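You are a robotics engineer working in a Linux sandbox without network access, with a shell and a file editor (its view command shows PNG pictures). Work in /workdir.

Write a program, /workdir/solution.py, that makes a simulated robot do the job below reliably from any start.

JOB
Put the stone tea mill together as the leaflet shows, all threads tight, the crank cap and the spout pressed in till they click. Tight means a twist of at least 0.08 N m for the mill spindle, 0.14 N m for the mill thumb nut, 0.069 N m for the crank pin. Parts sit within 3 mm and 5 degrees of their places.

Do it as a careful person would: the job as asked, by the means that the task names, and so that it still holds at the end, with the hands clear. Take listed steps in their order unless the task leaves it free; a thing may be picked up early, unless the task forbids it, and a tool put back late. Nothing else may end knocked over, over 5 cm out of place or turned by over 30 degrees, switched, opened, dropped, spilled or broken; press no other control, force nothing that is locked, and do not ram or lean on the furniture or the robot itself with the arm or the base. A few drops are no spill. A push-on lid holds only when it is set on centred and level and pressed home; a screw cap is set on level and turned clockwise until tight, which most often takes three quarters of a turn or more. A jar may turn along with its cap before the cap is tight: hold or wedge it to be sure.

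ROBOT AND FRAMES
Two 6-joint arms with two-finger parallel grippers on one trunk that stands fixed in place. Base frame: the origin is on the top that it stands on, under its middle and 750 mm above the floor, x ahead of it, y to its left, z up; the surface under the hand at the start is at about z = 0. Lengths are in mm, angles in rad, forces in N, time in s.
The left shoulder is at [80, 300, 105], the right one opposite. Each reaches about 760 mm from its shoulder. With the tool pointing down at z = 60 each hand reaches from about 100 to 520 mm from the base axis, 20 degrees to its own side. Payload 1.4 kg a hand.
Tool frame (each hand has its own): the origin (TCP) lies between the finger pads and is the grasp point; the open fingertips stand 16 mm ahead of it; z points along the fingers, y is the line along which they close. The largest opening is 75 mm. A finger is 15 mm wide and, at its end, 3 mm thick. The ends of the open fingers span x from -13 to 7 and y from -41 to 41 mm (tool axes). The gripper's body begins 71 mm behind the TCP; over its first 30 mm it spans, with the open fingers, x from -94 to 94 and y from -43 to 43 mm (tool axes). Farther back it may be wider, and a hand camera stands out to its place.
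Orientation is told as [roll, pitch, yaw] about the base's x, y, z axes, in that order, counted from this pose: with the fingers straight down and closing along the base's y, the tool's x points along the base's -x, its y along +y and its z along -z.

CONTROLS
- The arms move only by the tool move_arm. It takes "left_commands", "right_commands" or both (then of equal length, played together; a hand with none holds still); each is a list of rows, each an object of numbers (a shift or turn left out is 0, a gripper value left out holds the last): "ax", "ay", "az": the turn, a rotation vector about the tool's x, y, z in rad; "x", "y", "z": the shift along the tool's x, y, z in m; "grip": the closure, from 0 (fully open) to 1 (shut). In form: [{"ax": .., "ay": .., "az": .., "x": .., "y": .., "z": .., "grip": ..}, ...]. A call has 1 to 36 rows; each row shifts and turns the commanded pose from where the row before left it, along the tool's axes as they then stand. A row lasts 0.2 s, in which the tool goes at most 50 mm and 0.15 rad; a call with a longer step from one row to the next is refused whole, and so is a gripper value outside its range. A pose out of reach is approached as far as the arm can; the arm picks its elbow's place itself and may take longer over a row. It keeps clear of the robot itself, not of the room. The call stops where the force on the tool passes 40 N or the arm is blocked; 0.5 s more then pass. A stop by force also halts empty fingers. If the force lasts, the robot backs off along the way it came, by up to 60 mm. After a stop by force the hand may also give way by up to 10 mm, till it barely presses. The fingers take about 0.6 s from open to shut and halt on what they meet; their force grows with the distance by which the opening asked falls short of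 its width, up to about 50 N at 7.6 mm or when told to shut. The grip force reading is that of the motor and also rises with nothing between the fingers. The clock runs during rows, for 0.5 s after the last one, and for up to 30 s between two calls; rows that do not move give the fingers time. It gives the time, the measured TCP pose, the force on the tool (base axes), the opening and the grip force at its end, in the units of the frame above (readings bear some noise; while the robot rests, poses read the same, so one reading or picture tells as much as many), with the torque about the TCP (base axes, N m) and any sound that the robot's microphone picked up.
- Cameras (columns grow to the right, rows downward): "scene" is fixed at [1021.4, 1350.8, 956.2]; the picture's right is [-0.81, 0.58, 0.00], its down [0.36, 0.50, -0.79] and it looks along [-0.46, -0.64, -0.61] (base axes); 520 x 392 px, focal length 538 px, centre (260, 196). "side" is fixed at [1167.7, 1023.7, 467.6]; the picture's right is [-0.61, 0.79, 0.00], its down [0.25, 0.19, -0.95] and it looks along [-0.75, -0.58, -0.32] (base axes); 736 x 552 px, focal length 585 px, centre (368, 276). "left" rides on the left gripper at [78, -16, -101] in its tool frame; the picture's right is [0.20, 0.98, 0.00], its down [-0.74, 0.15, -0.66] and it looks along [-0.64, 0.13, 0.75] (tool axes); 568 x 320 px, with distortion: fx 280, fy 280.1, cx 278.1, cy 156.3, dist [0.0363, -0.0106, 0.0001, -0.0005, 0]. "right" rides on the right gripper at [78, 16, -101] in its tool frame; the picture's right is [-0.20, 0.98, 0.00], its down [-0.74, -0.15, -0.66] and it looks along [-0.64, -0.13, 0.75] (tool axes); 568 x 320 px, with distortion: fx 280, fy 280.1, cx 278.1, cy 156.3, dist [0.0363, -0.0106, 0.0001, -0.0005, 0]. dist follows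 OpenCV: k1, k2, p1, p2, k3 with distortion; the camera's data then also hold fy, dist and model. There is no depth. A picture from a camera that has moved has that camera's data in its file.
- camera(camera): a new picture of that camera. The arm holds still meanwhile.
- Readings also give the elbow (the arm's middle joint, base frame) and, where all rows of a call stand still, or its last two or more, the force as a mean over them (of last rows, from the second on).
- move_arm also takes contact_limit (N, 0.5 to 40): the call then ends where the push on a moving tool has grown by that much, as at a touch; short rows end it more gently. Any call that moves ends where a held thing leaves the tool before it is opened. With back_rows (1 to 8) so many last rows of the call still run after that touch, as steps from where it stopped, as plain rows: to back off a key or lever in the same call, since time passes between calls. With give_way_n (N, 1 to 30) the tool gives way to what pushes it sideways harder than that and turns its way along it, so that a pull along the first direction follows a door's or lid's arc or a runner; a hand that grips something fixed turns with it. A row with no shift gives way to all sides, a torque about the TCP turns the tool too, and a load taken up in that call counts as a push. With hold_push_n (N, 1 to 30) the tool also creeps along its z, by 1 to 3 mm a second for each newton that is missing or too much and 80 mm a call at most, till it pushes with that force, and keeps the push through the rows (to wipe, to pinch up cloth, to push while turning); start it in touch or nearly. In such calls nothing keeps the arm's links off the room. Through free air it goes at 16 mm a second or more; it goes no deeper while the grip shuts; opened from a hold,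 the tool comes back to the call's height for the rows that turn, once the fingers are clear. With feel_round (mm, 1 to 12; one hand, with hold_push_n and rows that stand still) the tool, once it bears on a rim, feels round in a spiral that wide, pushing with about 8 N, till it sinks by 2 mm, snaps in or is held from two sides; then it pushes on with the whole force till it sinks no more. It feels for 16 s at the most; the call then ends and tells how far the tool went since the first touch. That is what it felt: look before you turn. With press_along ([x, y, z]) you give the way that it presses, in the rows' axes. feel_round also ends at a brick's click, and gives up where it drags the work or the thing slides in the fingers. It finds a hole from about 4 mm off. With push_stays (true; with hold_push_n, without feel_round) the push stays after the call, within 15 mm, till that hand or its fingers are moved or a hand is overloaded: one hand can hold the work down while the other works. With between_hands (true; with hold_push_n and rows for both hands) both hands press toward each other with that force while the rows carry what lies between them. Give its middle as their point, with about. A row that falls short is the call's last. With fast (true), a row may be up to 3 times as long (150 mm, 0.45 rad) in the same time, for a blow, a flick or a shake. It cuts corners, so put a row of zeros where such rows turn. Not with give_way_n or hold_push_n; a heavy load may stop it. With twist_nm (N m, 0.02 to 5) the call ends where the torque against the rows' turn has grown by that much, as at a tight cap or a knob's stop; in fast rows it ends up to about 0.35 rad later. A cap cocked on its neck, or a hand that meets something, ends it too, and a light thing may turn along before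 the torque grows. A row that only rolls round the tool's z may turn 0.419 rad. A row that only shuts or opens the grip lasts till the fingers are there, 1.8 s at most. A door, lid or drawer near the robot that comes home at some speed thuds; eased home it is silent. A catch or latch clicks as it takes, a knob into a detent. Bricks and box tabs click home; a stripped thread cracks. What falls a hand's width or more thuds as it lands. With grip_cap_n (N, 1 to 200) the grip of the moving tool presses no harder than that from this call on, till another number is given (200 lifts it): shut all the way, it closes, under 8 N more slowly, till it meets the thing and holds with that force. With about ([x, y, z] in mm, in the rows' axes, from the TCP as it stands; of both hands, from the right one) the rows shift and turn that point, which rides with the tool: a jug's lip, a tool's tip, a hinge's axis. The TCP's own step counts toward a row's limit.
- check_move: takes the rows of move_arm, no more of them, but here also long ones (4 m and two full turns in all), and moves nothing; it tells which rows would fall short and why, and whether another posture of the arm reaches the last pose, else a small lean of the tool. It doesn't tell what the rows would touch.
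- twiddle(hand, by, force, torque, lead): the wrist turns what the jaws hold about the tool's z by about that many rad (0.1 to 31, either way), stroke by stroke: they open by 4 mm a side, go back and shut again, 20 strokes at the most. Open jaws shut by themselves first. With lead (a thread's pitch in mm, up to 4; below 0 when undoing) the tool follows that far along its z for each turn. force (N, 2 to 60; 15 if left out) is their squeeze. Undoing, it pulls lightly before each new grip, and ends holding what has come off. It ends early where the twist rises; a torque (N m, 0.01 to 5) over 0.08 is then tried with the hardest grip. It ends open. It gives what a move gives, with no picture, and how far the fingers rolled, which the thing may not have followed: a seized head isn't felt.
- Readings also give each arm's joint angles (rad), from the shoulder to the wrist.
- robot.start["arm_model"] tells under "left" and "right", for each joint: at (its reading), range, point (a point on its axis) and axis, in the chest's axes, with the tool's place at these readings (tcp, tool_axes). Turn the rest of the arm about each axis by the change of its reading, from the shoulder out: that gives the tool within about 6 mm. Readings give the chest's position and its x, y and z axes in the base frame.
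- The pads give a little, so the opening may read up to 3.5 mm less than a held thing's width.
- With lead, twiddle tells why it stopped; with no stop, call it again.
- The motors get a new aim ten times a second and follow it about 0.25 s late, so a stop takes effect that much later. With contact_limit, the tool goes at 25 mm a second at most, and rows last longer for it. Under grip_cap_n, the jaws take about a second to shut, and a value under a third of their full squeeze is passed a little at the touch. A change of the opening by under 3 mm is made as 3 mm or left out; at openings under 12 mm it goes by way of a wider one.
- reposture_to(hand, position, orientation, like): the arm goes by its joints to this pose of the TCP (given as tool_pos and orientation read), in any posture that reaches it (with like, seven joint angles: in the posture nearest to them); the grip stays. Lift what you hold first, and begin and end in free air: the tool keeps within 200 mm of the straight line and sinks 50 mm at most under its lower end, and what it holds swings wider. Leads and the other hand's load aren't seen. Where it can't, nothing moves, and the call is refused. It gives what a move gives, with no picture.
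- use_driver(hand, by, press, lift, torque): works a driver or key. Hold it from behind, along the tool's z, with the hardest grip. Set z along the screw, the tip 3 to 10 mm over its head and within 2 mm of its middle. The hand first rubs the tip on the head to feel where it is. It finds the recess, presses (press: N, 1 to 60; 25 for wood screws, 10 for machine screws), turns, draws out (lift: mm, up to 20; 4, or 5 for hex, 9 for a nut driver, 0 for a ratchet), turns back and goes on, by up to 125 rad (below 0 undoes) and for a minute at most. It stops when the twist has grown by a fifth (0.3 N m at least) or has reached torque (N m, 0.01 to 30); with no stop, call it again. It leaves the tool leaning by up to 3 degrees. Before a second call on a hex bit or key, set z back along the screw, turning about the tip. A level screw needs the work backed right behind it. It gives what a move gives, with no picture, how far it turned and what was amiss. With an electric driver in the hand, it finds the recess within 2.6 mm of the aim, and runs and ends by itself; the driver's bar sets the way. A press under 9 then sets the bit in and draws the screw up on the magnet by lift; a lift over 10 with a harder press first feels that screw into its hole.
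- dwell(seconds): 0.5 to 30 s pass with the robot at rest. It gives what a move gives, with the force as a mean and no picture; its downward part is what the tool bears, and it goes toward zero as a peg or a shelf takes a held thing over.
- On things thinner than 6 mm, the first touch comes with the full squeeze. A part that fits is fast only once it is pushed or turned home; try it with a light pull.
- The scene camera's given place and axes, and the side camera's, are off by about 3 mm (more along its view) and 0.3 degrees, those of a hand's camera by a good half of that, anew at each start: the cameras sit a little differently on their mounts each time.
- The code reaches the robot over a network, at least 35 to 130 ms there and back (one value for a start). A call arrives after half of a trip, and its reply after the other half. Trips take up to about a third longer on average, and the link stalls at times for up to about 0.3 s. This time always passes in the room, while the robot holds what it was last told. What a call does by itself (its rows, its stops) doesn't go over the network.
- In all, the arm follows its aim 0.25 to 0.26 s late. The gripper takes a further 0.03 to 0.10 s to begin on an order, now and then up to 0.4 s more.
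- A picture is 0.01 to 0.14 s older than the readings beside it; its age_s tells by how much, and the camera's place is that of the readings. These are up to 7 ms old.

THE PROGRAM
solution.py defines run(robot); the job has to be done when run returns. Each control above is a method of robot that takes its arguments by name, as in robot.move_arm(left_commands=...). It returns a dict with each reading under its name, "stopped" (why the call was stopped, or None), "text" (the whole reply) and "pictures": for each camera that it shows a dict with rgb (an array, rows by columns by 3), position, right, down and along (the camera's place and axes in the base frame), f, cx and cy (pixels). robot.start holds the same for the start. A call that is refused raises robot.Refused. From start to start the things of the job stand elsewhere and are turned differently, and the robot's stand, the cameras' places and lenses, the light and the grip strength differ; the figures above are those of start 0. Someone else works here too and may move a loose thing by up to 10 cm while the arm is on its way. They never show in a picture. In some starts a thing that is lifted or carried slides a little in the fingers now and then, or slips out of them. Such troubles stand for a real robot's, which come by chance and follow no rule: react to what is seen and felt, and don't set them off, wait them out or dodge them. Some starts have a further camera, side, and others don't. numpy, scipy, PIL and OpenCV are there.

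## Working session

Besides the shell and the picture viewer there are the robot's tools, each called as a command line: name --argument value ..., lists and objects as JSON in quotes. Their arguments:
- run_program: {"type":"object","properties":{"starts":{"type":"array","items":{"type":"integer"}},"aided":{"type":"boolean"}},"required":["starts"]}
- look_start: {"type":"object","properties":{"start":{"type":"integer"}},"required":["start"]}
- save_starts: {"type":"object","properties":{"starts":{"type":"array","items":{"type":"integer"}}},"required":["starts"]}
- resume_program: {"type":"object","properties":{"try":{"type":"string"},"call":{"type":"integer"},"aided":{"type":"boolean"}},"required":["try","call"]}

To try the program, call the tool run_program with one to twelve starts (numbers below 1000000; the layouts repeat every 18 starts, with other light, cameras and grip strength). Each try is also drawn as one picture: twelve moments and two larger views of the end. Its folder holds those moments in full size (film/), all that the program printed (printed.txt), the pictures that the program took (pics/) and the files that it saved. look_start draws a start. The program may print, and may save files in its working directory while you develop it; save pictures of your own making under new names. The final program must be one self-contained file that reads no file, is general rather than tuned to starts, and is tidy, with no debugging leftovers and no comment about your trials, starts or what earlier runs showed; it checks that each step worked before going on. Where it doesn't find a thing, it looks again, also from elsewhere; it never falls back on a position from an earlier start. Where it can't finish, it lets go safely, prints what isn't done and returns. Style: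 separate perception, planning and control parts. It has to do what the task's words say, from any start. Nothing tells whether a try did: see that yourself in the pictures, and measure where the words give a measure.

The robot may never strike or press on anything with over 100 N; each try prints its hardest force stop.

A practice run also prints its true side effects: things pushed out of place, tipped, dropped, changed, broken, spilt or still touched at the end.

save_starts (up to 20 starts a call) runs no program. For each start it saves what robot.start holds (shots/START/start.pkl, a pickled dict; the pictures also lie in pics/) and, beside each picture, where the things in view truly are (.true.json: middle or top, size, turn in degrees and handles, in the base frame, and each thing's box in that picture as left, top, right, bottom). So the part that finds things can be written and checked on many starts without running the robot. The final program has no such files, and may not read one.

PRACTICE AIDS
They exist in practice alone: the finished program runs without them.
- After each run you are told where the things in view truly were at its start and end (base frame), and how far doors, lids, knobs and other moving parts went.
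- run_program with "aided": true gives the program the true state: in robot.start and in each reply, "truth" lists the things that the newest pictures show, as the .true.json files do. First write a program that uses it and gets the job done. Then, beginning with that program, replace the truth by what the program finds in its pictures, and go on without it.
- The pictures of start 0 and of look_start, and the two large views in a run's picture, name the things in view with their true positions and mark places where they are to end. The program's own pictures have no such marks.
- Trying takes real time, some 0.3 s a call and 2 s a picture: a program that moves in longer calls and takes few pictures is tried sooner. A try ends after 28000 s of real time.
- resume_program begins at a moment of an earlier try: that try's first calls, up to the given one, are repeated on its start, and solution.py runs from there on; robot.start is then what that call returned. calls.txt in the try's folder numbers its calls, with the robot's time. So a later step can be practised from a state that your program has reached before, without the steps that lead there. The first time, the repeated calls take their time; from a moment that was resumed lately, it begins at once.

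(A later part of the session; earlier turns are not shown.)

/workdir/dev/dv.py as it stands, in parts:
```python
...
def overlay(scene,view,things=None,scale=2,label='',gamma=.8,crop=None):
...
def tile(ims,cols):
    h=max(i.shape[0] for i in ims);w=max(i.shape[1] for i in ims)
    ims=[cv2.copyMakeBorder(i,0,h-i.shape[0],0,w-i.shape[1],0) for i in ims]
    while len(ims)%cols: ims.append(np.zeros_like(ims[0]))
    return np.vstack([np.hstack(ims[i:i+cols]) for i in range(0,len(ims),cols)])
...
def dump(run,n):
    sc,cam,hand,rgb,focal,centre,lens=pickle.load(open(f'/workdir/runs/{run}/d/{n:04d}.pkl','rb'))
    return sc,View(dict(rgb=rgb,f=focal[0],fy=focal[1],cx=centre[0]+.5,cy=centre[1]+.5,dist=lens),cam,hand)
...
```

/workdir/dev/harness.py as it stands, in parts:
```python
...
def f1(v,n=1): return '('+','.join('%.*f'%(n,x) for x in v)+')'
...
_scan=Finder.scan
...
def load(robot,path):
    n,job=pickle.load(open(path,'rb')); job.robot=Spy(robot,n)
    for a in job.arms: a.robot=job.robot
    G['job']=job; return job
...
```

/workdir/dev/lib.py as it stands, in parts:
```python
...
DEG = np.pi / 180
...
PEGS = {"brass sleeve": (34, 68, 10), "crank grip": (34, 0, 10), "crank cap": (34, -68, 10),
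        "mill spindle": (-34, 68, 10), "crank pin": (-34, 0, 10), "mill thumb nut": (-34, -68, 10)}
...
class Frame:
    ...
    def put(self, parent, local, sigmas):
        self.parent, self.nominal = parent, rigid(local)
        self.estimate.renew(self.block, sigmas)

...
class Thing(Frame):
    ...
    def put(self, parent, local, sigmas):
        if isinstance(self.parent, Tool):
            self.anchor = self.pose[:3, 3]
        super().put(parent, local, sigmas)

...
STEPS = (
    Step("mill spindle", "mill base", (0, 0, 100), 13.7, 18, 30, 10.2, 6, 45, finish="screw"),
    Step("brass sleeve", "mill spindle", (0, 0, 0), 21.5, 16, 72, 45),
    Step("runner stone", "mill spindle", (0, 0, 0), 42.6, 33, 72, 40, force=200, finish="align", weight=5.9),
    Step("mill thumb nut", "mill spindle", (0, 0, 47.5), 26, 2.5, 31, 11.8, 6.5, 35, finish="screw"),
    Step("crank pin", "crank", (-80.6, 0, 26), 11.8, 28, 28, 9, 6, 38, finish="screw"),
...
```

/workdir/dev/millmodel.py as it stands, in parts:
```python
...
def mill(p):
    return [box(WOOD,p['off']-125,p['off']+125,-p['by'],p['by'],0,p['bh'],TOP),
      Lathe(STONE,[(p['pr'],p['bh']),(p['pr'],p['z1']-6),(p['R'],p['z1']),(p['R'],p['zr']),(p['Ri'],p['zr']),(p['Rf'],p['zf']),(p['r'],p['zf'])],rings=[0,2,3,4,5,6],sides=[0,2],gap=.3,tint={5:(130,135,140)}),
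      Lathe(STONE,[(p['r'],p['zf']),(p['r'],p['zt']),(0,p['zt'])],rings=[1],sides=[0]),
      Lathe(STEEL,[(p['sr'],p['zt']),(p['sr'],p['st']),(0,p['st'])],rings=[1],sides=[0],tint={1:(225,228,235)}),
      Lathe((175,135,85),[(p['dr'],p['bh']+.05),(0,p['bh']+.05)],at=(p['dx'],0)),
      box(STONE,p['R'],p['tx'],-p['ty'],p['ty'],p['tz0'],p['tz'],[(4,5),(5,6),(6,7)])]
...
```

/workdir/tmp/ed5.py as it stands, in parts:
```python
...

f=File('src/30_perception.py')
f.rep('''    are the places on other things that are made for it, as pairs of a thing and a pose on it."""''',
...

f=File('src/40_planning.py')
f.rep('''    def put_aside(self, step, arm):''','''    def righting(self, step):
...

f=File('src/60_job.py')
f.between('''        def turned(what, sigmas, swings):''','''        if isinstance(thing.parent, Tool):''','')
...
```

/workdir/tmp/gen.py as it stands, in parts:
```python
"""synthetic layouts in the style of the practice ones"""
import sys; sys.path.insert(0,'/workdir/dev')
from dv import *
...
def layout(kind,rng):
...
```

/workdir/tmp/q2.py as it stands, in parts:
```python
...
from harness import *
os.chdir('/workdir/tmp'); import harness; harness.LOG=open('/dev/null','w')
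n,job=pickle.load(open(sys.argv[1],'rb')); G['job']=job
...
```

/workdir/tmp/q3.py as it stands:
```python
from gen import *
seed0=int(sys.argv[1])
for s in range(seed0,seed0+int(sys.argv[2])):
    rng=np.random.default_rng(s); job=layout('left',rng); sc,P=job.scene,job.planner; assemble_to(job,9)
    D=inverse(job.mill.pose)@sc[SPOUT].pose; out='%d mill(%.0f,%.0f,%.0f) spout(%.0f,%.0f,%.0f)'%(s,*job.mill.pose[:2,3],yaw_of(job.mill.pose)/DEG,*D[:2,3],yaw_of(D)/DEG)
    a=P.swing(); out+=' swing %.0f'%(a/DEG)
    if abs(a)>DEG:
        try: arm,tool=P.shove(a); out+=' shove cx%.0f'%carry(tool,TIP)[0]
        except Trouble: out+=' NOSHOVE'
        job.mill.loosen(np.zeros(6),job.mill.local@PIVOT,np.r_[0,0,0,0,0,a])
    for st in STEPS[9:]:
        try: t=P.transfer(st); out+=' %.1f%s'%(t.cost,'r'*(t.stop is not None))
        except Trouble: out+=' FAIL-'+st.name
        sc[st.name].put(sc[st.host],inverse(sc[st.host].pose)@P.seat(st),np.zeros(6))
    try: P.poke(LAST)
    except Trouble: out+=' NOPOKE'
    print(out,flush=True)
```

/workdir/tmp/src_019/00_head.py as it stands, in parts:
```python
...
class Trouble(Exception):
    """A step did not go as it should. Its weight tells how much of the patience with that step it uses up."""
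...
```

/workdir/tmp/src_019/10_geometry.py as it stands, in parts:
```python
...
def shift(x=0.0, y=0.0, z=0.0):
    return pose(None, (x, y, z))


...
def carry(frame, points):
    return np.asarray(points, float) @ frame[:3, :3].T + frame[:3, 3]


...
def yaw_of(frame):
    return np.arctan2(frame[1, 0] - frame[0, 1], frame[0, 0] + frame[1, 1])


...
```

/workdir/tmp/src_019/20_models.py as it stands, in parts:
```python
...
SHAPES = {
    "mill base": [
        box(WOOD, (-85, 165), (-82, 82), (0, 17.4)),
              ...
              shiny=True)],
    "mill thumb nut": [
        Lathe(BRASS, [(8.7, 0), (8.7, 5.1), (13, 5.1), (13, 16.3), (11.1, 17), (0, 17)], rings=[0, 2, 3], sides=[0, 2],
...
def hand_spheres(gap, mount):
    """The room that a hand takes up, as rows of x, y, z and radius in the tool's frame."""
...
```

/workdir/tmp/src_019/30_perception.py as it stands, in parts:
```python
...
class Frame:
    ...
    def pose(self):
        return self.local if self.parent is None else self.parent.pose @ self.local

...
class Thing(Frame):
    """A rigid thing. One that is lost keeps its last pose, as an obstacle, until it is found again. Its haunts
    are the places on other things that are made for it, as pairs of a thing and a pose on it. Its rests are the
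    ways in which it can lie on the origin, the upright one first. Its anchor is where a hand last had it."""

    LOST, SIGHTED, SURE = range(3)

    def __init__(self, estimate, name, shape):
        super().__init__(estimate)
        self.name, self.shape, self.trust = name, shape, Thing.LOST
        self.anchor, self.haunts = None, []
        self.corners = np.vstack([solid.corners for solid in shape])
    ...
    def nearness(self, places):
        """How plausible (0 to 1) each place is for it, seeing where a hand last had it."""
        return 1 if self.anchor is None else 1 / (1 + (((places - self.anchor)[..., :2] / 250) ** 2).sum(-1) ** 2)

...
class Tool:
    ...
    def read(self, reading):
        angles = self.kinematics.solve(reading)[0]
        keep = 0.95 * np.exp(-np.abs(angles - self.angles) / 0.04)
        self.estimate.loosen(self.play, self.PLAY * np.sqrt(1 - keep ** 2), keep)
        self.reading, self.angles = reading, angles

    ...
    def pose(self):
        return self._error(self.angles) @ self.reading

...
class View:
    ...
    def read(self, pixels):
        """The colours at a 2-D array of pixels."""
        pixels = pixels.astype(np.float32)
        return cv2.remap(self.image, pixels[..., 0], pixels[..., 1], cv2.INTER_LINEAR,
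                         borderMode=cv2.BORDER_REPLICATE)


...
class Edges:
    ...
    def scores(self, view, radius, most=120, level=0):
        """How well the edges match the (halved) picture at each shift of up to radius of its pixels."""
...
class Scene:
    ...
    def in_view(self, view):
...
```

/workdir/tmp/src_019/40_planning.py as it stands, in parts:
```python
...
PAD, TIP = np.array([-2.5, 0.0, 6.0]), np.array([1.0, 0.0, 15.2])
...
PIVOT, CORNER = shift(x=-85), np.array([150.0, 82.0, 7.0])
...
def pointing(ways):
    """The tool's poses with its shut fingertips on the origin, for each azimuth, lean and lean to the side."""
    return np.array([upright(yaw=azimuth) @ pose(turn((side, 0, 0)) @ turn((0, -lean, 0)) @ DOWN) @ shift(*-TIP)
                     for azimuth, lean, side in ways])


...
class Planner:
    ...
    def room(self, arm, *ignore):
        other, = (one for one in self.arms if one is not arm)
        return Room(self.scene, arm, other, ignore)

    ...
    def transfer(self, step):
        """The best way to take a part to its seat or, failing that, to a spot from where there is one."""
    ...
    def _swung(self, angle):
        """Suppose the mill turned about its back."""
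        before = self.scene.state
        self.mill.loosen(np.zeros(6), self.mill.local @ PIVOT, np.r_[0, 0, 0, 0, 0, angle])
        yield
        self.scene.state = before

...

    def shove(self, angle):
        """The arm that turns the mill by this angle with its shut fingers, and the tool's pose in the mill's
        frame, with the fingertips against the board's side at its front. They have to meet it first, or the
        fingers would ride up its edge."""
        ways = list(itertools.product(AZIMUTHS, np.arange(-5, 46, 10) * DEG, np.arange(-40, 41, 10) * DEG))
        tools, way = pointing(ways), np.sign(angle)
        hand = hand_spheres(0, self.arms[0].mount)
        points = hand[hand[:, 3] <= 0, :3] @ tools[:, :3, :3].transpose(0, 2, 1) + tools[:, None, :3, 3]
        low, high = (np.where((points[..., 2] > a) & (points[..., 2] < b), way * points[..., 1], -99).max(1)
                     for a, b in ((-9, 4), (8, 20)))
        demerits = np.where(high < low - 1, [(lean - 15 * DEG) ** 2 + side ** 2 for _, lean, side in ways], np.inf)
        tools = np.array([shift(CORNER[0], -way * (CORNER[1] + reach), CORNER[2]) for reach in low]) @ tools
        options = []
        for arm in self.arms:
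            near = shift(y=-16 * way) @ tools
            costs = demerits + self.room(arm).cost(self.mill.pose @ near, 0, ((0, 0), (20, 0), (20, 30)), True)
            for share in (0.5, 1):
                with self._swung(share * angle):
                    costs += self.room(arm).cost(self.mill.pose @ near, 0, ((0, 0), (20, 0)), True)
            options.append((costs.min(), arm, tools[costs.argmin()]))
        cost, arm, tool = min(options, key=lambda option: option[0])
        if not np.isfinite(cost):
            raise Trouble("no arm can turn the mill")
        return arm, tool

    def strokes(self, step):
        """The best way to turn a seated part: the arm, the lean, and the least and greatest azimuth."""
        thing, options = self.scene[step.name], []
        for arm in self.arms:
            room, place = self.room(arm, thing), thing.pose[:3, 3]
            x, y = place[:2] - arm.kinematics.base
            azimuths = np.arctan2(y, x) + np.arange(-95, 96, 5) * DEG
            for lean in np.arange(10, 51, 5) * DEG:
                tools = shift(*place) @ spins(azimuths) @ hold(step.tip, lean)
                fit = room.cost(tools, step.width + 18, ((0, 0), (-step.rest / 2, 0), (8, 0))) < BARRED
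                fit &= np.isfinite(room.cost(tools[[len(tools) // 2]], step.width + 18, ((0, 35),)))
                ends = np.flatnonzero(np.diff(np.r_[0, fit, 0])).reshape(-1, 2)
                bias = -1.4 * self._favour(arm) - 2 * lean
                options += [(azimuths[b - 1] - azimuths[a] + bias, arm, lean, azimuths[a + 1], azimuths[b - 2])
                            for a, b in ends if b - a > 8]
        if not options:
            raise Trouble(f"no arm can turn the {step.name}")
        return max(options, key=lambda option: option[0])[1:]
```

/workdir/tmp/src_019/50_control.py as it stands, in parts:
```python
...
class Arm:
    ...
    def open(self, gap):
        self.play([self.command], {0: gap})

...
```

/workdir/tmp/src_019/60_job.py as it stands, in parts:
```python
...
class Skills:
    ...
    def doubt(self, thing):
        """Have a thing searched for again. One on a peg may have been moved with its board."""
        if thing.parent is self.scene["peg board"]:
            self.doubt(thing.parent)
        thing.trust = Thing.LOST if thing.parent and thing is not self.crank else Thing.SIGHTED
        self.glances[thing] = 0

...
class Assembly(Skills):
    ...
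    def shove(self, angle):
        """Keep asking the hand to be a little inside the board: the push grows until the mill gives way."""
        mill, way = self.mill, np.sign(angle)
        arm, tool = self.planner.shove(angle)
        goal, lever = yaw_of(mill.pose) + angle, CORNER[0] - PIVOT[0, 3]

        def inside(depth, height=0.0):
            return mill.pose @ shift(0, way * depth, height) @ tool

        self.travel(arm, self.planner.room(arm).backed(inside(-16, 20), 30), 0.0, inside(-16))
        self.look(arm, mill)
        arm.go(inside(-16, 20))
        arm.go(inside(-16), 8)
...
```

```bash
cd /workdir && cat dev/ed.py && grep -n "CORNER\|PIVOT" src/*.py && python3 - <<'P'
def rep(f,a,b):
    s=open(f).read(); assert s.count(a)==1,(f,a,s.count(a)); open(f,'w').write(s.replace(a,b))
s=open('src/40_planning.py').read()
a=s.index('    def shove(self, angle):'); b=s.index('    def strokes(self, step):')
s=s[:a]+'''    def shove(self, angle):
        """The arm that turns the mill by this angle with its shut fingers, and the tool's pose in the mill's
        frame, with the fingertips against the board's side near its front. They should meet it first, or the
        fingers would ride up its edge."""
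        ways = np.array(list(itertools.product(np.arange(-180, 180, 7.5), range(-5, 61, 5), range(-40, 41, 5)))) * DEG
        tools, way = pointing(ways), np.sign(angle)
        hand = hand_spheres(0, self.arms[0].mount)
        points = hand[hand[:, 3] <= 0, :3] @ tools[:, :3, :3].transpose(0, 2, 1) + tools[:, None, :3, 3]
        low, high = (np.where((points[..., 2] > a) & (points[..., 2] < b), way * points[..., 1], -99).max(1)
                     for a, b in ((-9, 4), (8, 20)))
        awkward = (ways[:, 1] - 15 * DEG) ** 2 + ways[:, 2] ** 2 + 2 * np.maximum(high - low + 1, 0)
        choices = list(itertools.product(np.flatnonzero(high < low + 1.5), (0, 25, 50)))
        demerits = np.array([awkward[k] + back / 30 for k, back in choices])
        tools = np.array([shift(CORNER[0] - back, -way * (CORNER[1] + low[k]), CORNER[2]) @ tools[k]
                          for k, back in choices])
        options = []
        for arm in self.arms:
            near = shift(y=-16 * way) @ tools
            costs = demerits + self.room(arm).cost(self.mill.pose @ near, 0, ((0, 0), (20, 0), (20, 30)), True)
            for share in (0.5, 1):
                with self._swung(share * angle):
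                    costs += self.room(arm).cost(self.mill.pose @ near, 0, ((0, 0), (20, 0)), True)
            options.append((costs.min(), arm, tools[costs.argmin()]))
        cost, arm, tool = min(options, key=lambda option: option[0])
        if not np.isfinite(cost):
            raise Trouble("no arm can turn the mill")
        return arm, tool

'''+s[b:]
open('src/40_planning.py','w').write(s)
rep('src/60_job.py','CORNER[0] - PIVOT[0, 3]','carry(tool, TIP)[0] - PIVOT[0, 3]')
rep('src/60_job.py','''        """Have a thing searched for again. One on a peg may have been moved with its board."""
        if thing.parent is self.scene["peg board"]:
            self.doubt(thing.parent)
''','''        """Have a thing searched for again. One on a peg may have been moved with its board, or off its peg."""
        if thing.parent is self.scene["peg board"]:
            thing.anchor = thing.pose[:3, 3]
            self.doubt(thing.parent)
''')
rep('src/30_perception.py','Its anchor is where a hand last had it."""','Its anchor is where a hand or a peg last had it."""')
rep('src/30_perception.py','seeing where a hand last had it."""','seeing where its anchor is."""')
P
./build.sh; cd tmp; sed -i "s/out+=' shove cx%.0f'%carry(tool,TIP)\[0\]/out+=' shove cx%.0f z%s'%(carry(tool,TIP)[0],np.round(tool[:3,2],2))/" q3.py; (OMP_NUM_THREADS=1 python3 q3.py 0 30 > q3a.txt 2>&1 & OMP_NUM_THREADS=1 python3 q3.py 30 30 > q3b.txt 2>&1; wait); cat q3a.txt q3b.txt
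```

```text
"""tiny editing helpers"""
class File:
    def __init__(s,p): s.p='/workdir/'+p; s.t=open(s.p).read()
    def rep(s,a,b,n=1):
        assert s.t.count(a)>=1,('missing',a[:70]); assert n==0 or s.t.count(a)==n,('count',s.t.count(a),a[:70]); s.t=s.t.replace(a,b); return s
    def between(s,a,b,new):
        i=s.t.index(a); j=s.t.index(b,i+len(a)) if b else len(s.t); s.t=s.t[:i]+new+s.t[j:]; return s
    def save(s): open(s.p,'w').write(s.t)
src/40_planning.py:48:PIVOT, CORNER = shift(x=-85), np.array([150.0, 82.0, 7.0])
src/40_planning.py:406:        self.mill.loosen(np.zeros(6), self.mill.local @ PIVOT, np.r_[0, 0, 0, 0, 0, angle])
src/40_planning.py:439:        tools = np.array([shift(CORNER[0], -way * (CORNER[1] + reach), CORNER[2]) for reach in low]) @ tools
src/60_job.py:423:        goal, lever = yaw_of(mill.pose) + angle, CORNER[0] - PIVOT[0, 3]
src/60_job.py:440:            mill.loosen(spread(30, 0, 0, 0.12) * np.sqrt(swing * angle), mill.local @ PIVOT, np.r_[[0] * 5, swing])
0 mill(299,481,85) spout(23,-154,-13) swing 33 shove cx150 z[ 0.41  0.14 -0.9 ] 0.7 0.7 4.4r
1 mill(294,553,86) spout(9,-161,36) swing 45 shove cx150 z[ 0.57  0.21 -0.79] 0.8 0.7 3.2
2 mill(285,484,93) spout(16,-126,-2) swing 24 shove cx150 z[ 0.41  0.14 -0.9 ] 0.8 0.7 4.2
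3 mill(278,477,93) spout(123,-183,10) swing 24 shove cx150 z[ 0.41  0.14 -0.9 ] 0.8 0.7 4.8r
4 mill(310,506,95) spout(62,-179,32) swing 30 shove cx150 z[ 0.69  0.21 -0.7 ] 0.9 0.7 5.1
5 mill(305,538,90) spout(79,-130,-20) swing 39 shove cx150 z[ 0.62  0.22 -0.75] 0.9 0.7 4.6r
6 mill(295,488,89) spout(93,-157,-29) swing 21 shove cx150 z[ 0.66  0.25 -0.71] 0.7 0.6 5.8r
7 mill(298,547,93) spout(121,-150,1) swing 39 shove cx150 z[ 0.69  0.21 -0.7 ] 0.8 0.7 4.9r
8 mill(287,557,88) spout(-14,-170,-16) swing 45 shove cx150 z[ 0.57  0.21 -0.79] 0.8 0.7 4.7r
9 mill(307,482,91) spout(115,-127,15) swing 24 shove cx150 z[ 0.5   0.22 -0.84] 0.7 0.7 5.1r
10 mill(310,474,93) spout(109,-175,35) swing 24 shove cx150 z[ 0.68  0.24 -0.69] 0.9 0.7 5.1
11 mill(280,505,91) spout(100,-131,-27) swing 33 shove cx150 z[ 0.41  0.14 -0.9 ] 0.7 0.7 4.4r
12 mill(284,552,87) spout(113,-167,-21) swing 45 shove cx150 z[ 0.68  0.24 -0.69] 0.8 0.7 4.9r
13 mill(307,543,93) spout(89,-174,-32) swing 39 shove cx125 z[ 0.69  0.21 -0.7 ] 0.8 0.8 4.6r
14 mill(306,490,92) spout(116,-156,-6) swing 24 shove cx150 z[ 0.68  0.24 -0.69] 0.8 0.7 5.1r
15 mill(301,538,88) spout(3,-171,-24) swing 39 shove cx150 z[ 0.62  0.22 -0.75] 0.8 0.7 4.9r
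16 mill(296,498,86) spout(-16,-169,20) swing 33 shove cx150 z[ 0.66  0.25 -0.71] 0.8 0.7 3.0
17 mill(306,469,91) spout(121,-135,-7) swing 24 shove cx150 z[ 0.66  0.25 -0.71] 0.8 0.7 4.6r
18 mill(290,528,88) spout(70,-137,-36) swing 30 shove cx150 z[ 0.66  0.25 -0.71] 0.7 0.7 6.2r
19 mill(291,550,88) spout(35,-190,24) swing 45 shove cx150 z[ 0.69  0.21 -0.7 ] 0.7 0.7 5.7r
20 mill(285,501,86) spout(83,-151,-2) swing 33 shove cx150 z[ 0.41  0.14 -0.9 ] 0.8 0.7 4.8r
21 mill(304,516,92) spout(6,-162,19) swing 30 shove cx150 z[ 0.68  0.24 -0.69] 0.8 0.7 3.7
22 mill(289,473,86) spout(77,-167,26) swing 30 shove cx150 z[ 0.46  0.21 -0.86] 0.7 0.7 4.3
23 mill(301,520,86) spout(74,-157,26) swing 39 shove cx150 z[ 0.68  0.24 -0.69] 0.7 0.7 5.3r
24 mill(287,495,91) spout(37,-143,-10) swing 27 shove cx150 z[ 0.41  0.14 -0.9 ] 0.8 0.7 4.8r
25 mill(281,452,87) spout(49,-150,8) swing 21 shove cx150 z[ 0.38  0.19 -0.9 ] 0.7 0.6 3.4
26 mill(293,477,86) spout(121,-142,32) swing 18 shove cx150 z[ 0.47  0.24 -0.85] 0.7 0.6 6.9r
27 mill(301,485,86) spout(-24,-163,-15) swing 24 shove cx150 z[ 0.66  0.25 -0.71] 0.7 0.6 5.7r
28 mill(307,546,93) spout(-25,-141,-2) swing 39 shove cx125 z[ 0.62  0.22 -0.75] 0.9 0.8 4.6r
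29 mill(277,506,90) spout(16,-161,-17) swing 33 shove cx150 z[ 0.41  0.14 -0.9 ] 0.7 0.7 4.5r
30 mill(284,497,86) spout(123,-181,-13) swing 24 shove cx150 z[ 0.47  0.24 -0.85] 0.7 0.6 6.1r
31 mill(308,459,92) spout(51,-149,7) swing 18 shove cx150 z[ 0.66  0.25 -0.71] 0.8 0.7 5.0r
32 mill(281,513,89) spout(118,-199,-3) swing 33 shove cx150 z[ 0.41  0.14 -0.9 ] 0.7 0.7 5.2r
33 mill(291,512,94) spout(123,-168,-21) swing 30 shove cx150 z[ 0.5   0.22 -0.84] 0.8 0.7 4.7r
34 mill(275,544,87) spout(110,-153,-36) swing 36 shove cx150 z[ 0.66  0.25 -0.71] 0.7 0.6 6.0r
35 mill(288,501,94) spout(128,-183,-31) swing 24 shove cx150 z[ 0.66  0.25 -0.71] 0.8 0.7 5.0r
36 mill(282,494,94) spout(71,-198,-3) swing 24 shove cx150 z[ 0.41  0.14 -0.9 ] 0.8 0.7 4.9r
37 mill(301,522,86) spout(70,-168,36) swing 39 shove cx150 z[ 0.68  0.24 -0.69] 0.8 0.7 5.9
38 mill(293,478,92) spout(129,-157,-11) swing 15 shove cx150 z[ 0.41  0.14 -0.9 ] 0.7 0.7 5.9r
39 mill(294,509,86) spout(96,-136,20) swing 36 shove cx150 z[ 0.66  0.25 -0.71] 0.8 0.7 4.9r
40 mill(302,526,94) spout(25,-158,3) swing 33 shove cx150 z[ 0.62  0.22 -0.75] 0.9 0.8 4.7r
41 mill(310,533,86) spout(122,-172,25) swing 39 shove cx150 z[ 0.69  0.21 -0.7 ] 0.8 0.7 8.7r
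42 mill(304,499,94) spout(22,-122,29) swing 27 shove cx150 z[ 0.57  0.21 -0.79] 0.8 0.7 2.2
43 mill(299,457,85) spout(125,-153,33) swing 15 shove cx150 z[ 0.47  0.24 -0.85] 0.7 0.6 5.8
44 mill(280,479,89) spout(-4,-176,35) swing 24 shove cx150 z[ 0.46  0.21 -0.86] 0.7 0.6 2.5
45 mill(296,508,93) spout(83,-166,-10) swing 27 shove cx150 z[ 0.58  0.22 -0.78] 0.8 0.7 5.1r
46 mill(309,460,88) spout(108,-199,-24) swing 15 shove cx150 z[ 0.66  0.25 -0.71] 0.8 0.6 6.0r
47 mill(302,532,90) spout(92,-124,33) swing 36 shove cx150 z[ 0.69  0.21 -0.7 ] 0.8 0.7 6.0r
48 mill(289,515,90) spout(27,-144,29) swing 24 shove cx150 z[ 0.66  0.25 -0.71] 0.8 0.6 4.8
49 mill(288,515,89) spout(29,-197,-30) swing 36 shove cx150 z[ 0.66  0.25 -0.71] 0.8 0.7 4.5r
50 mill(304,540,90) spout(1,-180,-4) swing 39 shove cx150 z[ 0.69  0.21 -0.7 ] 0.8 0.7 4.8r
51 mill(310,485,88) spout(-23,-171,-30) swing 27 shove cx150 z[ 0.66  0.25 -0.71] 0.8 0.7 4.9r
52 mill(298,513,90) spout(135,-175,-14) swing 36 shove cx150 z[ 0.68  0.24 -0.69] 0.8 0.7 4.7r
53 mill(275,528,88) spout(116,-121,-11) swing 39 shove cx150 z[ 0.41  0.14 -0.9 ] 0.7 0.7 4.7r
54 mill(283,507,86) spout(-11,-196,-29) swing 36 shove cx150 z[ 0.41  0.14 -0.9 ] 0.7 0.7 4.6r
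55 mill(306,544,87) spout(14,-153,6) swing 36 shove cx150 z[ 0.62  0.22 -0.75] 0.8 0.7 6.2r
56 mill(302,454,95) spout(93,-133,24) swing 0 FAIL-powder bowl 1.7 FAIL-bamboo spout NOPOKE
57 mill(300,502,93) spout(116,-179,8) swing 27 shove cx150 z[ 0.68  0.24 -0.69] 0.7 0.8 5.2r
58 mill(286,545,87) spout(-12,-133,-26) swing 45 shove cx150 z[ 0.5   0.22 -0.84] 0.8 0.7 4.5r
59 mill(297,540,86) spout(32,-185,-15) swing 42 shove cx150 z[ 0.69  0.21 -0.7 ] 0.8 0.7 4.9r
```

```bash
cd /workdir/tmp && cat > q5.py <<'P'
from gen import *
rng=np.random.default_rng(56); job=layout('left',rng); sc,P=job.scene,job.planner
for t in sc.known:
    if not t.parent: print(t.name,np.round(t.pose[:2,3]),round(yaw_of(t.pose)/DEG))
P
python3 q5.py; cat > q6.py <<'P'
import sys; sys.path.insert(0,'/workdir/dev')
from harness import *
os.chdir('/workdir/tmp'); import harness; harness.LOG=open('/dev/null','w'); G['dump']=False
n,job=pickle.load(open('/workdir/runs/018_start60/t237.state','rb')); G['job']=job
class R: n=0
job.robot=R()
ims=[]
for n in (237,241,244,247,253,295,336):
    sc,view=dump('018_start60',n); F=job.finder; F.scene=sc; nut=sc['mill thumb nut']
    nut.put(sc['peg board'],shift(*PEGS['mill thumb nut']),np.zeros(6)); nut.anchor=nut.pose[:3,3]; nut.trust=0; job.scene=sc
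    t0=time.time(); harness._scan(F,view); print(n,nut.trust,f1(nut.pose[:3,3]),nut.parent and nut.parent.name,nut.fallen,'%.2f'%F.scores.get(nut,0),'t%.1f'%(time.time()-t0))
    ims.append(overlay(sc,view,sc.in_view(view),scale=1.5,label=str(n)))
    if nut.trust==2:
        P=job.planner; P.scene=sc; P.mill=sc['mill base']
        try: t=P.transfer(STEPS[3]); print('   plan',t.cost,t.arm.side,f1((nut.pose@t.grasp)[:3,2],2),t.stop is not None)
        except Trouble as e: print('   ',e)
cv2.imwrite('q6.jpg',tile(ims[:4],2))
P
python3 q6.py
```

```text
mill base [302. 454.] 95
peg board [365. 282.] 90
runner stone [408. 744.] -80
copper hopper [189. 688.] 95
hopper lid [165. 819.] 95
powder bowl [459. 159.] 95
powder sieve [377. 146.] 95
bamboo spout [427. 557.] 119
paper cup [436. -47.] 95
leaflet [ -3. 494.] 100
other paper cup [ 456. -286.] 95
237 1 (406.4,345.1,10.0) peg board False 0.45 t1.8
241 2 (388.7,393.3,10.0) peg board False 0.66 t3.2
   plan 0.8646974734000856 left (0.41,-0.11,-0.91) False
244 2 (389.4,392.8,10.0) peg board False 0.79 t1.6
   plan 0.854097720066716 left (0.41,-0.11,-0.91) False
247 1 (388.6,394.0,10.0) peg board False 0.60 t1.3
253 0 (412.4,332.8,9.5) peg board False 0.00 t0.9
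295 1 (400.1,401.5,23.0) peg board True 0.36 t1.1
336 2 (388.8,390.6,10.0) peg board False 0.77 t1.5
   plan 0.8989488110688257 left (0.41,-0.11,-0.91) False
```

View /workdir/tmp/q6.jpg

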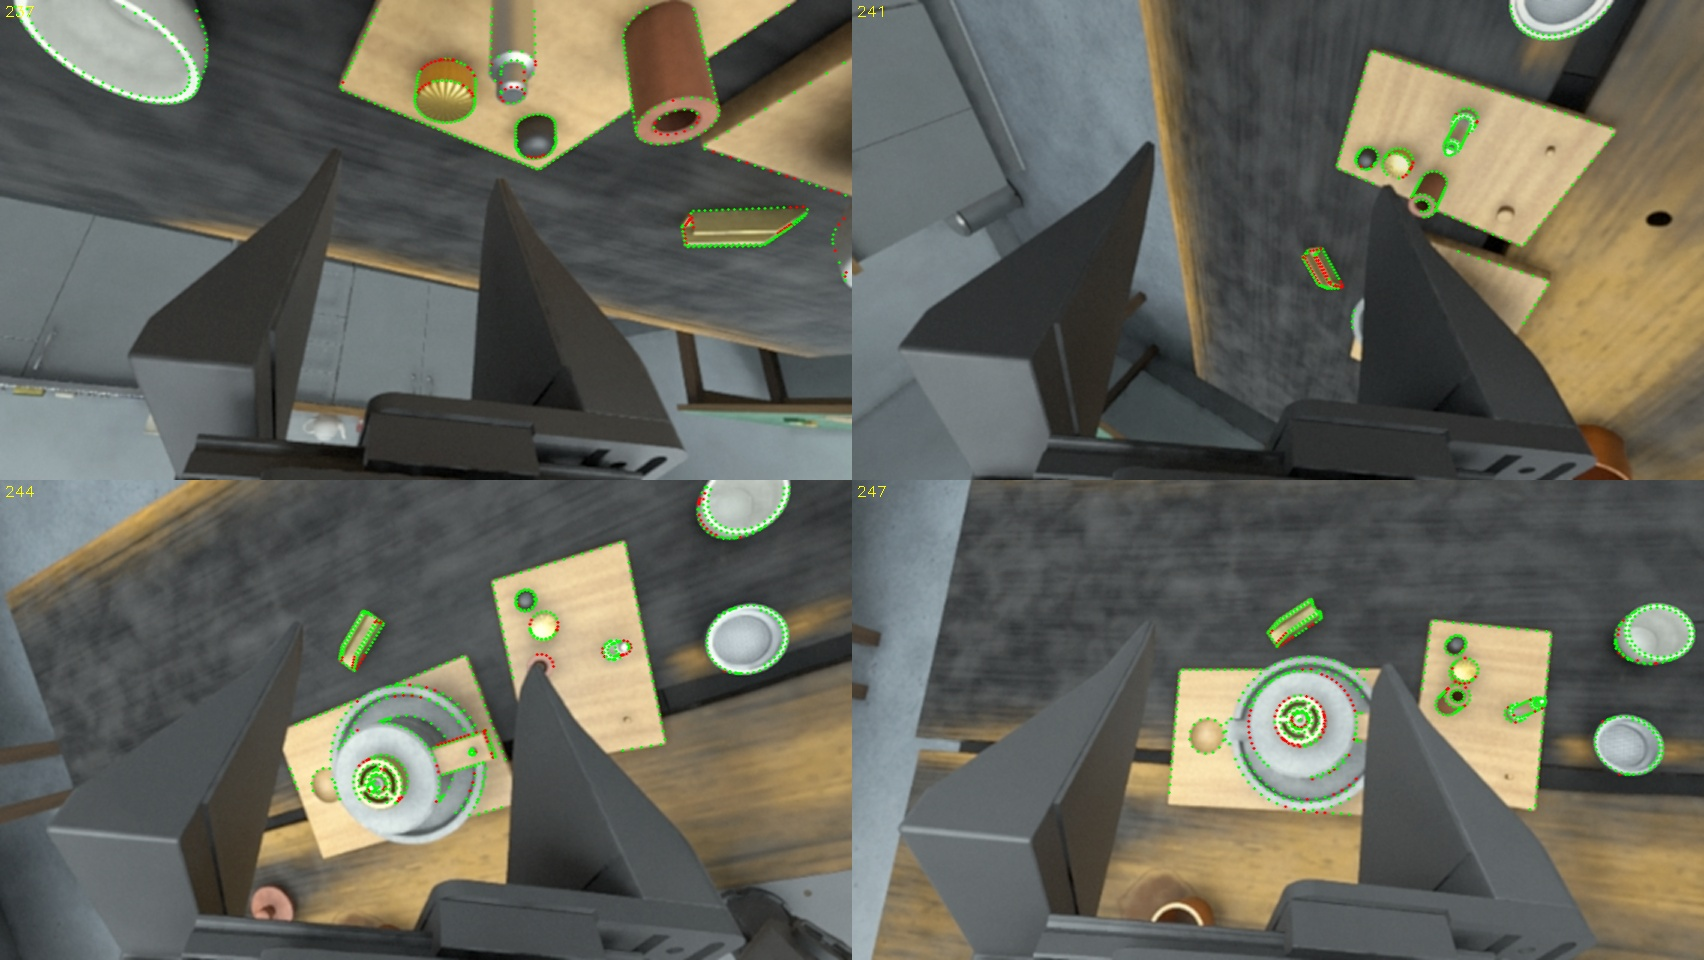

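```bash
cd /workdir && sed -n '/===== 6/,/===== 7/p' runs/018_start67/log.txt | cut -c1-200 | grep -v "^ *[0-9]* *look" | sed -n '10,110p'
```

```text
 560 1042.2 r pick.lift            n5  p(125,25,39) lag(1.6,-2.8,-3.7) F(-0,0,-1) Tz-0.01 g18.9/55  
 561 1043.2 r lift.go              n2  p(125,26,61) lag(0.8,-2.8,-1.8) F(2,2,1) Tz0.00 g18.9/54  
 562        need cap=0.95 guesses 0 moved (-0.2,0.5,0.1) 0.3deg
 564 1049.0 r set_on.travel        n22 p(277,-32,232) lag(-0.9,-1.6,1.8) F(-1,-3,-2) Tz0.01 g18.9/55 rel(1.5,-1.4,30.2)(-0.5,0.0)  
 565        need cap=0.67 guesses 11 moved (-0.0,0.1,-0.1) 0.1deg
 565        need base=1.00 guesses 0 moved (0.0,0.0,0.0) 0.0deg
 565        need crank=0.76 guesses 6 moved (-0.1,-0.1,-0.0) 0.2deg
 566 1051.6 r line_up.go           n1  p(278,-30,213) lag(-0.0,-0.6,-0.5) F(1,1,2) Tz0.06 g18.9/55 rel(-1.1,0.5,11.7)(-0.6,0.2)  
 567 1052.5 r settle.slide         n1  p(278,-30,213) lag(0.6,0.4,-3.1) F(-0,-1,-0) Tz0.05 g18.9/55 rel(-1.0,0.6,11.7)(-0.5,0.3)  
 568 1053.3 r settle.slide         n1  p(279,-30,216) lag(1.5,1.0,-2.6) F(0,-0,-1) Tz0.03 g18.9/55 rel(-0.7,1.0,14.8)(-0.4,0.2)  
 569        need cap=0.90 guesses 0 moved (-0.1,0.0,0.2) 0.2deg
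 569        need crank=0.76 guesses 6 moved (-0.0,-0.0,0.0) 0.2deg
 570 1055.5 r line_up.go           n1  p(277,-32,215) lag(0.4,0.0,-0.1) F(3,3,1) Tz0.02 g18.9/55 rel(0.5,-1.1,13.7)(0.1,-0.2)  
 571 1056.3 r settle.slide         n1  p(278,-32,215) lag(0.5,-1.3,-0.3) F(1,0,-0) Tz0.00 g18.9/54 rel(1.3,-0.1,13.5)(0.1,-0.1)  
 572 1057.2 r settle.slide         n1  p(277,-31,215) lag(-0.3,-1.8,-0.3) F(-1,-0,-1) Tz-0.02 g18.9/54 rel(0.5,-0.7,13.5)(0.1,-0.2)  
 573 1058.0 r settle.slide         n1  p(278,-32,215) lag(-0.1,-2.5,-0.5) F(-0,-1,-2) Tz0.00 g18.9/55 rel(0.7,0.2,13.3)(0.1,-0.1)  
 574 1059.7 r lower.slide          n5  p(279,-31,208) lag(0.4,-1.6,6.0) F(-1,-0,3) Tz0.02 g18.9/55 rel(-0.4,0.9,6.5)(0.9,-0.7)  
 575 1061.0 r set_on.push          n3  p(278,-31,202) lag(5.2,4.9,13.1) F(-2,-1,3) Tz-0.01 g18.9/55 rel(0.4,-0.1,0.5)(0.4,-0.0)  
 576 1062.0 r set_on.push          n2  p(277,-31,201) lag(10.5,12.3,24.6) F(1,1,8) Tz0.02 g18.9/55 rel(0.4,-0.6,-0.0)(0.1,0.1)  
 577 1063.1 r set_on.push          n2  p(277,-32,200) lag(16.2,19.3,34.8) F(-0,0,11) Tz0.02 g18.9/55 rel(1.1,-0.9,-1.1)(0.0,0.4)  
 578 1064.2 r set_on.push          n2  p(276,-32,200) lag(21.3,26.8,44.1) F(-0,2,16) Tz0.00 g18.9/55 rel(1.4,-2.0,-1.9)(-0.3,0.7)  
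 579 1065.2 r set_on.push          n2  p(276,-32,199) lag(26.9,34.7,52.3) F(0,1,18) Tz0.02 g18.9/55 rel(1.6,-2.8,-3.1)(-0.4,0.8)  
 580 1066.2 r set_on.push          n2  p(275,-33,194) lag(32.8,42.3,55.9) F(1,0,20) Tz-0.02 g18.9/55 rel(2.3,-3.4,-7.7)(-1.0,1.6)  
 581 1069.1 r set_on.push          n11 p(278,-31,203) lag(2.7,0.8,2.7) F(0,1,2) Tz0.01 g18.9/54 rel(0.4,-0.3,1.1)(0.4,-0.1)  
 582 1069.9 r lower.slide          n1  p(277,-31,203) lag(2.0,1.2,6.8) F(1,0,4) Tz0.04 g18.9/55 rel(-0.0,-0.9,1.1)(0.6,-0.3)  
 583 1071.0 r let_go.open          n1  p(276,-33,197) lag(0.9,-1.1,1.2) F(-0,1,1) Tz0.01 g33.8/0  
 584 1072.4 r let_go.go            n4  p(262,-47,238) lag(1.7,0.1,-4.1) F(-1,-1,-1) Tz0.02 g33.8/0  
 585        need crank=0.66 guesses 6 moved (-0.1,0.1,-0.0) 0.2deg
 585        need cap=0.94 guesses 0 moved (0.2,0.1,-0.1) 0.3deg
 587 1076.5 r press.travel         n6  p(268,-43,253) lag(1.1,-1.0,-1.3) F(-0,-0,1) Tz0.01 g0.0/42  
 588        need crank=0.72 guesses 6 moved (-0.0,-0.1,-0.0) 0.2deg
 588        need cap=0.95 guesses 0 moved (0.6,0.4,-0.0) 0.1deg
 589 1078.4 r press.go             n2  p(276,-33,228) lag(1.9,-0.9,0.2) F(2,1,2) Tz0.04 g0.0/42  
 590 1079.8 r press.go             n4  p(277,-33,218) lag(3.1,-1.3,5.7) F(-1,-1,1) Tz0.01 g0.0/42  
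 591 1081.1 r press.push           n3  p(276,-33,217) lag(8.6,7.1,20.0) F(0,0,6) Tz0.03 g0.0/42  
 592 1082.3 r press.push           n3  p(275,-32,215) lag(15.2,16.9,32.2) F(-0,-0,8) Tz-0.02 g0.0/42  
 593 1083.6 r press.push           n3  p(274,-34,214) lag(21.9,24.4,43.6) F(-0,1,16) Tz0.01 g0.0/42  
 594 1084.8 r press.push           n3  p(272,-38,211) lag(26.7,30.4,51.6) F(-1,0,15) Tz0.00 g0.0/42  
 595 1085.9 r press.push           n2  p(270,-38,208) lag(33.0,39.7,57.9) F(0,1,18) Tz0.02 g0.0/42  
 596 1086.9 r press.push           n2  p(271,-38,205) lag(40.8,49.4,63.2) F(1,0,22) Tz0.02 g0.0/42  
 597 1089.9 r press.push           n12 p(274,-35,216) lag(4.5,1.3,7.7) F(-1,-1,3) Tz-0.02 g0.0/42  
 598 1091.0 r press.slide          n2  p(272,-37,229) lag(2.3,-1.2,-0.1) F(-0,-1,-2) Tz-0.02 g0.0/42  
 599 1092.0 r press.go             n2  p(264,-46,253) lag(4.4,-0.1,-2.2) F(-1,-1,-1) Tz-0.04 g0.0/42  
 600        need crank=0.78 guesses 6 moved (-0.1,-0.1,-0.0) 0.1deg
 600        need cap=0.94 guesses 0 moved (0.2,0.7,-0.0) 0.2deg
TROUBLE crank cap | the crank cap doesn't click | call 600 in press
SAVED t600 call 600 t 1092.0
 601 1094.1 r recover.pause        n3  p(264,-46,254) lag(4.0,0.3,-2.0) F(0,-0,-2) Tz-0.04 g0.0/42  
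 603 1100.7 r look_out.travel      n22 p(335,-112,337) lag(3.6,1.9,0.9) F(0,1,-0) Tz-0.05 g74.8/0  
 604        need cap=0.77 guesses 1 moved (-0.8,-0.8,0.6) 0.2deg
 606 1107.8 r press.travel         n25 p(277,-48,256) lag(1.6,-1.3,1.8) F(-1,-0,-1) Tz0.00 g0.0/39  
 607        need crank=0.75 guesses 6 moved (-0.0,-0.0,-0.0) 0.1deg
 607        need cap=0.94 guesses 0 moved (-0.0,0.4,0.2) 0.7deg
 608 1109.6 r press.go             n2  p(279,-34,225) lag(3.0,-0.9,0.5) F(1,2,1) Tz0.06 g0.0/39  
 609 1111.0 r press.go             n3  p(278,-34,218) lag(2.3,-0.1,6.0) F(2,0,5) Tz0.00 g0.0/39  
 610 1112.2 r press.push           n3  p(278,-34,216) lag(7.4,7.8,19.1) F(1,-1,6) Tz0.04 g0.0/39  
 611 1113.5 r press.push           n3  p(278,-35,215) lag(13.1,15.6,31.1) F(0,-0,8) Tz-0.01 g0.0/40  
 612 1114.7 r press.push           n3  p(276,-37,214) lag(17.5,22.6,41.1) F(0,-0,12) Tz0.03 g0.0/39  
 613 1115.8 r press.push           n2  p(274,-41,210) lag(21.9,27.7,48.3) F(0,0,15) Tz-0.01 g0.0/39  
 614 1116.8 r press.push           n2  p(272,-41,208) lag(26.3,36.3,55.6) F(2,1,18) Tz0.02 g0.0/39  
 615 1117.8 r press.push           n2  p(274,-42,204) lag(34.5,45.0,60.1) F(0,0,22) Tz0.00 g0.0/40  
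 616 1120.7 r press.push           n11 p(275,-38,215) lag(4.3,-0.5,7.0) F(0,-1,3) Tz-0.01 g0.0/39  
 617 1121.8 r press.slide          n2  p(274,-39,228) lag(2.7,-1.6,-0.8) F(-1,-1,-2) Tz0.01 g0.0/39  
 618 1122.8 r press.go             n2  p(269,-52,254) lag(1.3,-0.2,-0.7) F(-1,-1,-1) Tz-0.01 g0.0/39  
 619        need crank=0.87 guesses 0 moved (-0.0,-0.1,-0.0) 0.3deg
 619        need cap=0.94 guesses 0 moved (-0.5,0.1,0.0) 2.2deg
TROUBLE crank cap | the crank cap doesn't click | call 619 in press
SAVED t619 call 619 t 1122.8
 620 1124.5 r recover.pause        n3  p(269,-51,255) lag(1.3,-0.1,-0.6) F(-1,-1,-1) Tz-0.02 g0.0/40  
 622 1131.9 r look_out.travel      n26 p(333,-114,337) lag(0.5,0.8,0.9) F(-2,2,-3) Tz0.00 g74.8/0  
 623        need cap=0.74 guesses 1 moved (0.0,-0.3,0.2) 0.2deg
 625 1137.7 r press.travel         n18 p(264,-41,256) lag(0.3,-1.7,1.7) F(0,-1,-2) Tz-0.01 g0.0/39  
 626        need crank=0.86 guesses 0 moved (-0.0,-0.0,0.0) 0.6deg
 626        need cap=0.86 guesses 0 moved (0.0,0.2,-0.0) 1.4deg
 627 1139.1 r press.go             n2  p(274,-31,226) lag(0.6,-0.3,2.2) F(1,2,2) Tz-0.02 g0.0/39  
 628 1140.3 r press.go             n3  p(274,-32,217) lag(0.7,-0.4,7.4) F(0,2,5) Tz-0.02 g0.0/39  
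 629 1141.5 r press.push           n3  p(274,-32,216) lag(7.5,8.7,22.1) F(-1,0,7) Tz-0.01 g0.0/40  
 630 1142.8 r press.push           n3  p(273,-32,214) lag(14.2,18.7,35.5) F(-0,1,9) Tz-0.01 g0.0/39  
 631 1144.0 r press.push           n3  p(271,-34,213) lag(21.0,27.9,46.7) F(-1,1,12) Tz-0.03 g0.0/39  
 632 1145.3 r press.push           n3  p(270,-34,211) lag(27.4,38.1,56.7) F(-0,-1,17) Tz-0.01 g0.0/39  
 633 1146.5 r press.push           n3  p(269,-34,206) lag(35.3,48.8,61.8) F(1,1,18) Tz0.01 g0.0/39  
 634 1147.8 r press.push           n3  p(269,-34,205) lag(42.9,60.2,68.9) F(0,1,22) Tz0.03 g0.0/39  
 635 1148.8 r press.push           n2  p(268,-34,203) lag(50.5,71.3,75.0) F(-1,-0,26) Tz0.04 g0.0/40  
 636 1152.5 r press.push           n15 p(266,-44,201) lag(-3.0,-8.6,-6.5) F(-1,-2,-2) Tz-0.03 g0.0/39  
 637 1153.5 r press.slide          n2  p(270,-37,227) lag(1.3,-1.6,0.1) F(-0,-1,-1) Tz0.00 g0.0/39  
 638 1154.5 r press.go             n2  p(257,-43,251) lag(1.1,0.4,-2.4) F(0,-1,-1) Tz-0.04 g0.0/39  
 639        need crank=0.75 guesses 6 moved (0.0,0.0,-0.0) 0.3deg
 639        need cap=0.91 guesses 0 moved (0.3,-0.5,-0.0) 1.9deg
TROUBLE crank cap | the crank cap doesn't click | call 639 in press
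SAVED t639 call 639 t 1154.5
 640 1156.6 r recover.pause        n3  p(257,-43,251) lag(1.1,0.3,-2.1) F(0,1,-1) Tz0.04 g0.0/39  
 642 1162.5 r look_out.travel      n18 p(334,-111,337) lag(1.9,3.1,0.5) F(1,-1,2) Tz0.02 g75.0/0  
 643        need cap=0.84 guesses 0 moved (-0.3,-0.3,0.2) 0.4deg
 645 1170.0 r press.travel         n27 p(266,-42,254) lag(2.2,-1.3,1.0) F(0,2,3) Tz-0.02 g0.0/37  
 646        need crank=0.91 guesses 0 moved (0.0,0.0,-0.0) 0.1deg
 646        need cap=0.89 guesses 0 moved (-0.3,0.4,-0.1) 0.4deg
 647 1171.7 r press.go             n2  p(272,-33,229) lag(-0.8,-1.6,4.0) F(-1,-1,0) Tz0.01 g0.0/37  
 648 1172.6 r settle.slide         n1  p(274,-33,228) lag(-0.7,-1.8,2.7) F(-0,2,1) Tz-0.03 g0.0/37  
 649 1174.0 r press.go             n4  p(276,-31,217) lag(1.4,-0.7,8.2) F(0,2,3) Tz0.04 g0.0/38  
 650 1175.3 r press.push           n3  p(275,-31,216) lag(8.2,7.4,22.9) F(1,2,6) Tz0.02 g0.0/38  
 651 1176.5 r press.push           n3  p(275,-30,214) lag(16.5,16.6,35.6) F(-1,-1,8) Tz0.03 g0.0/38  
```

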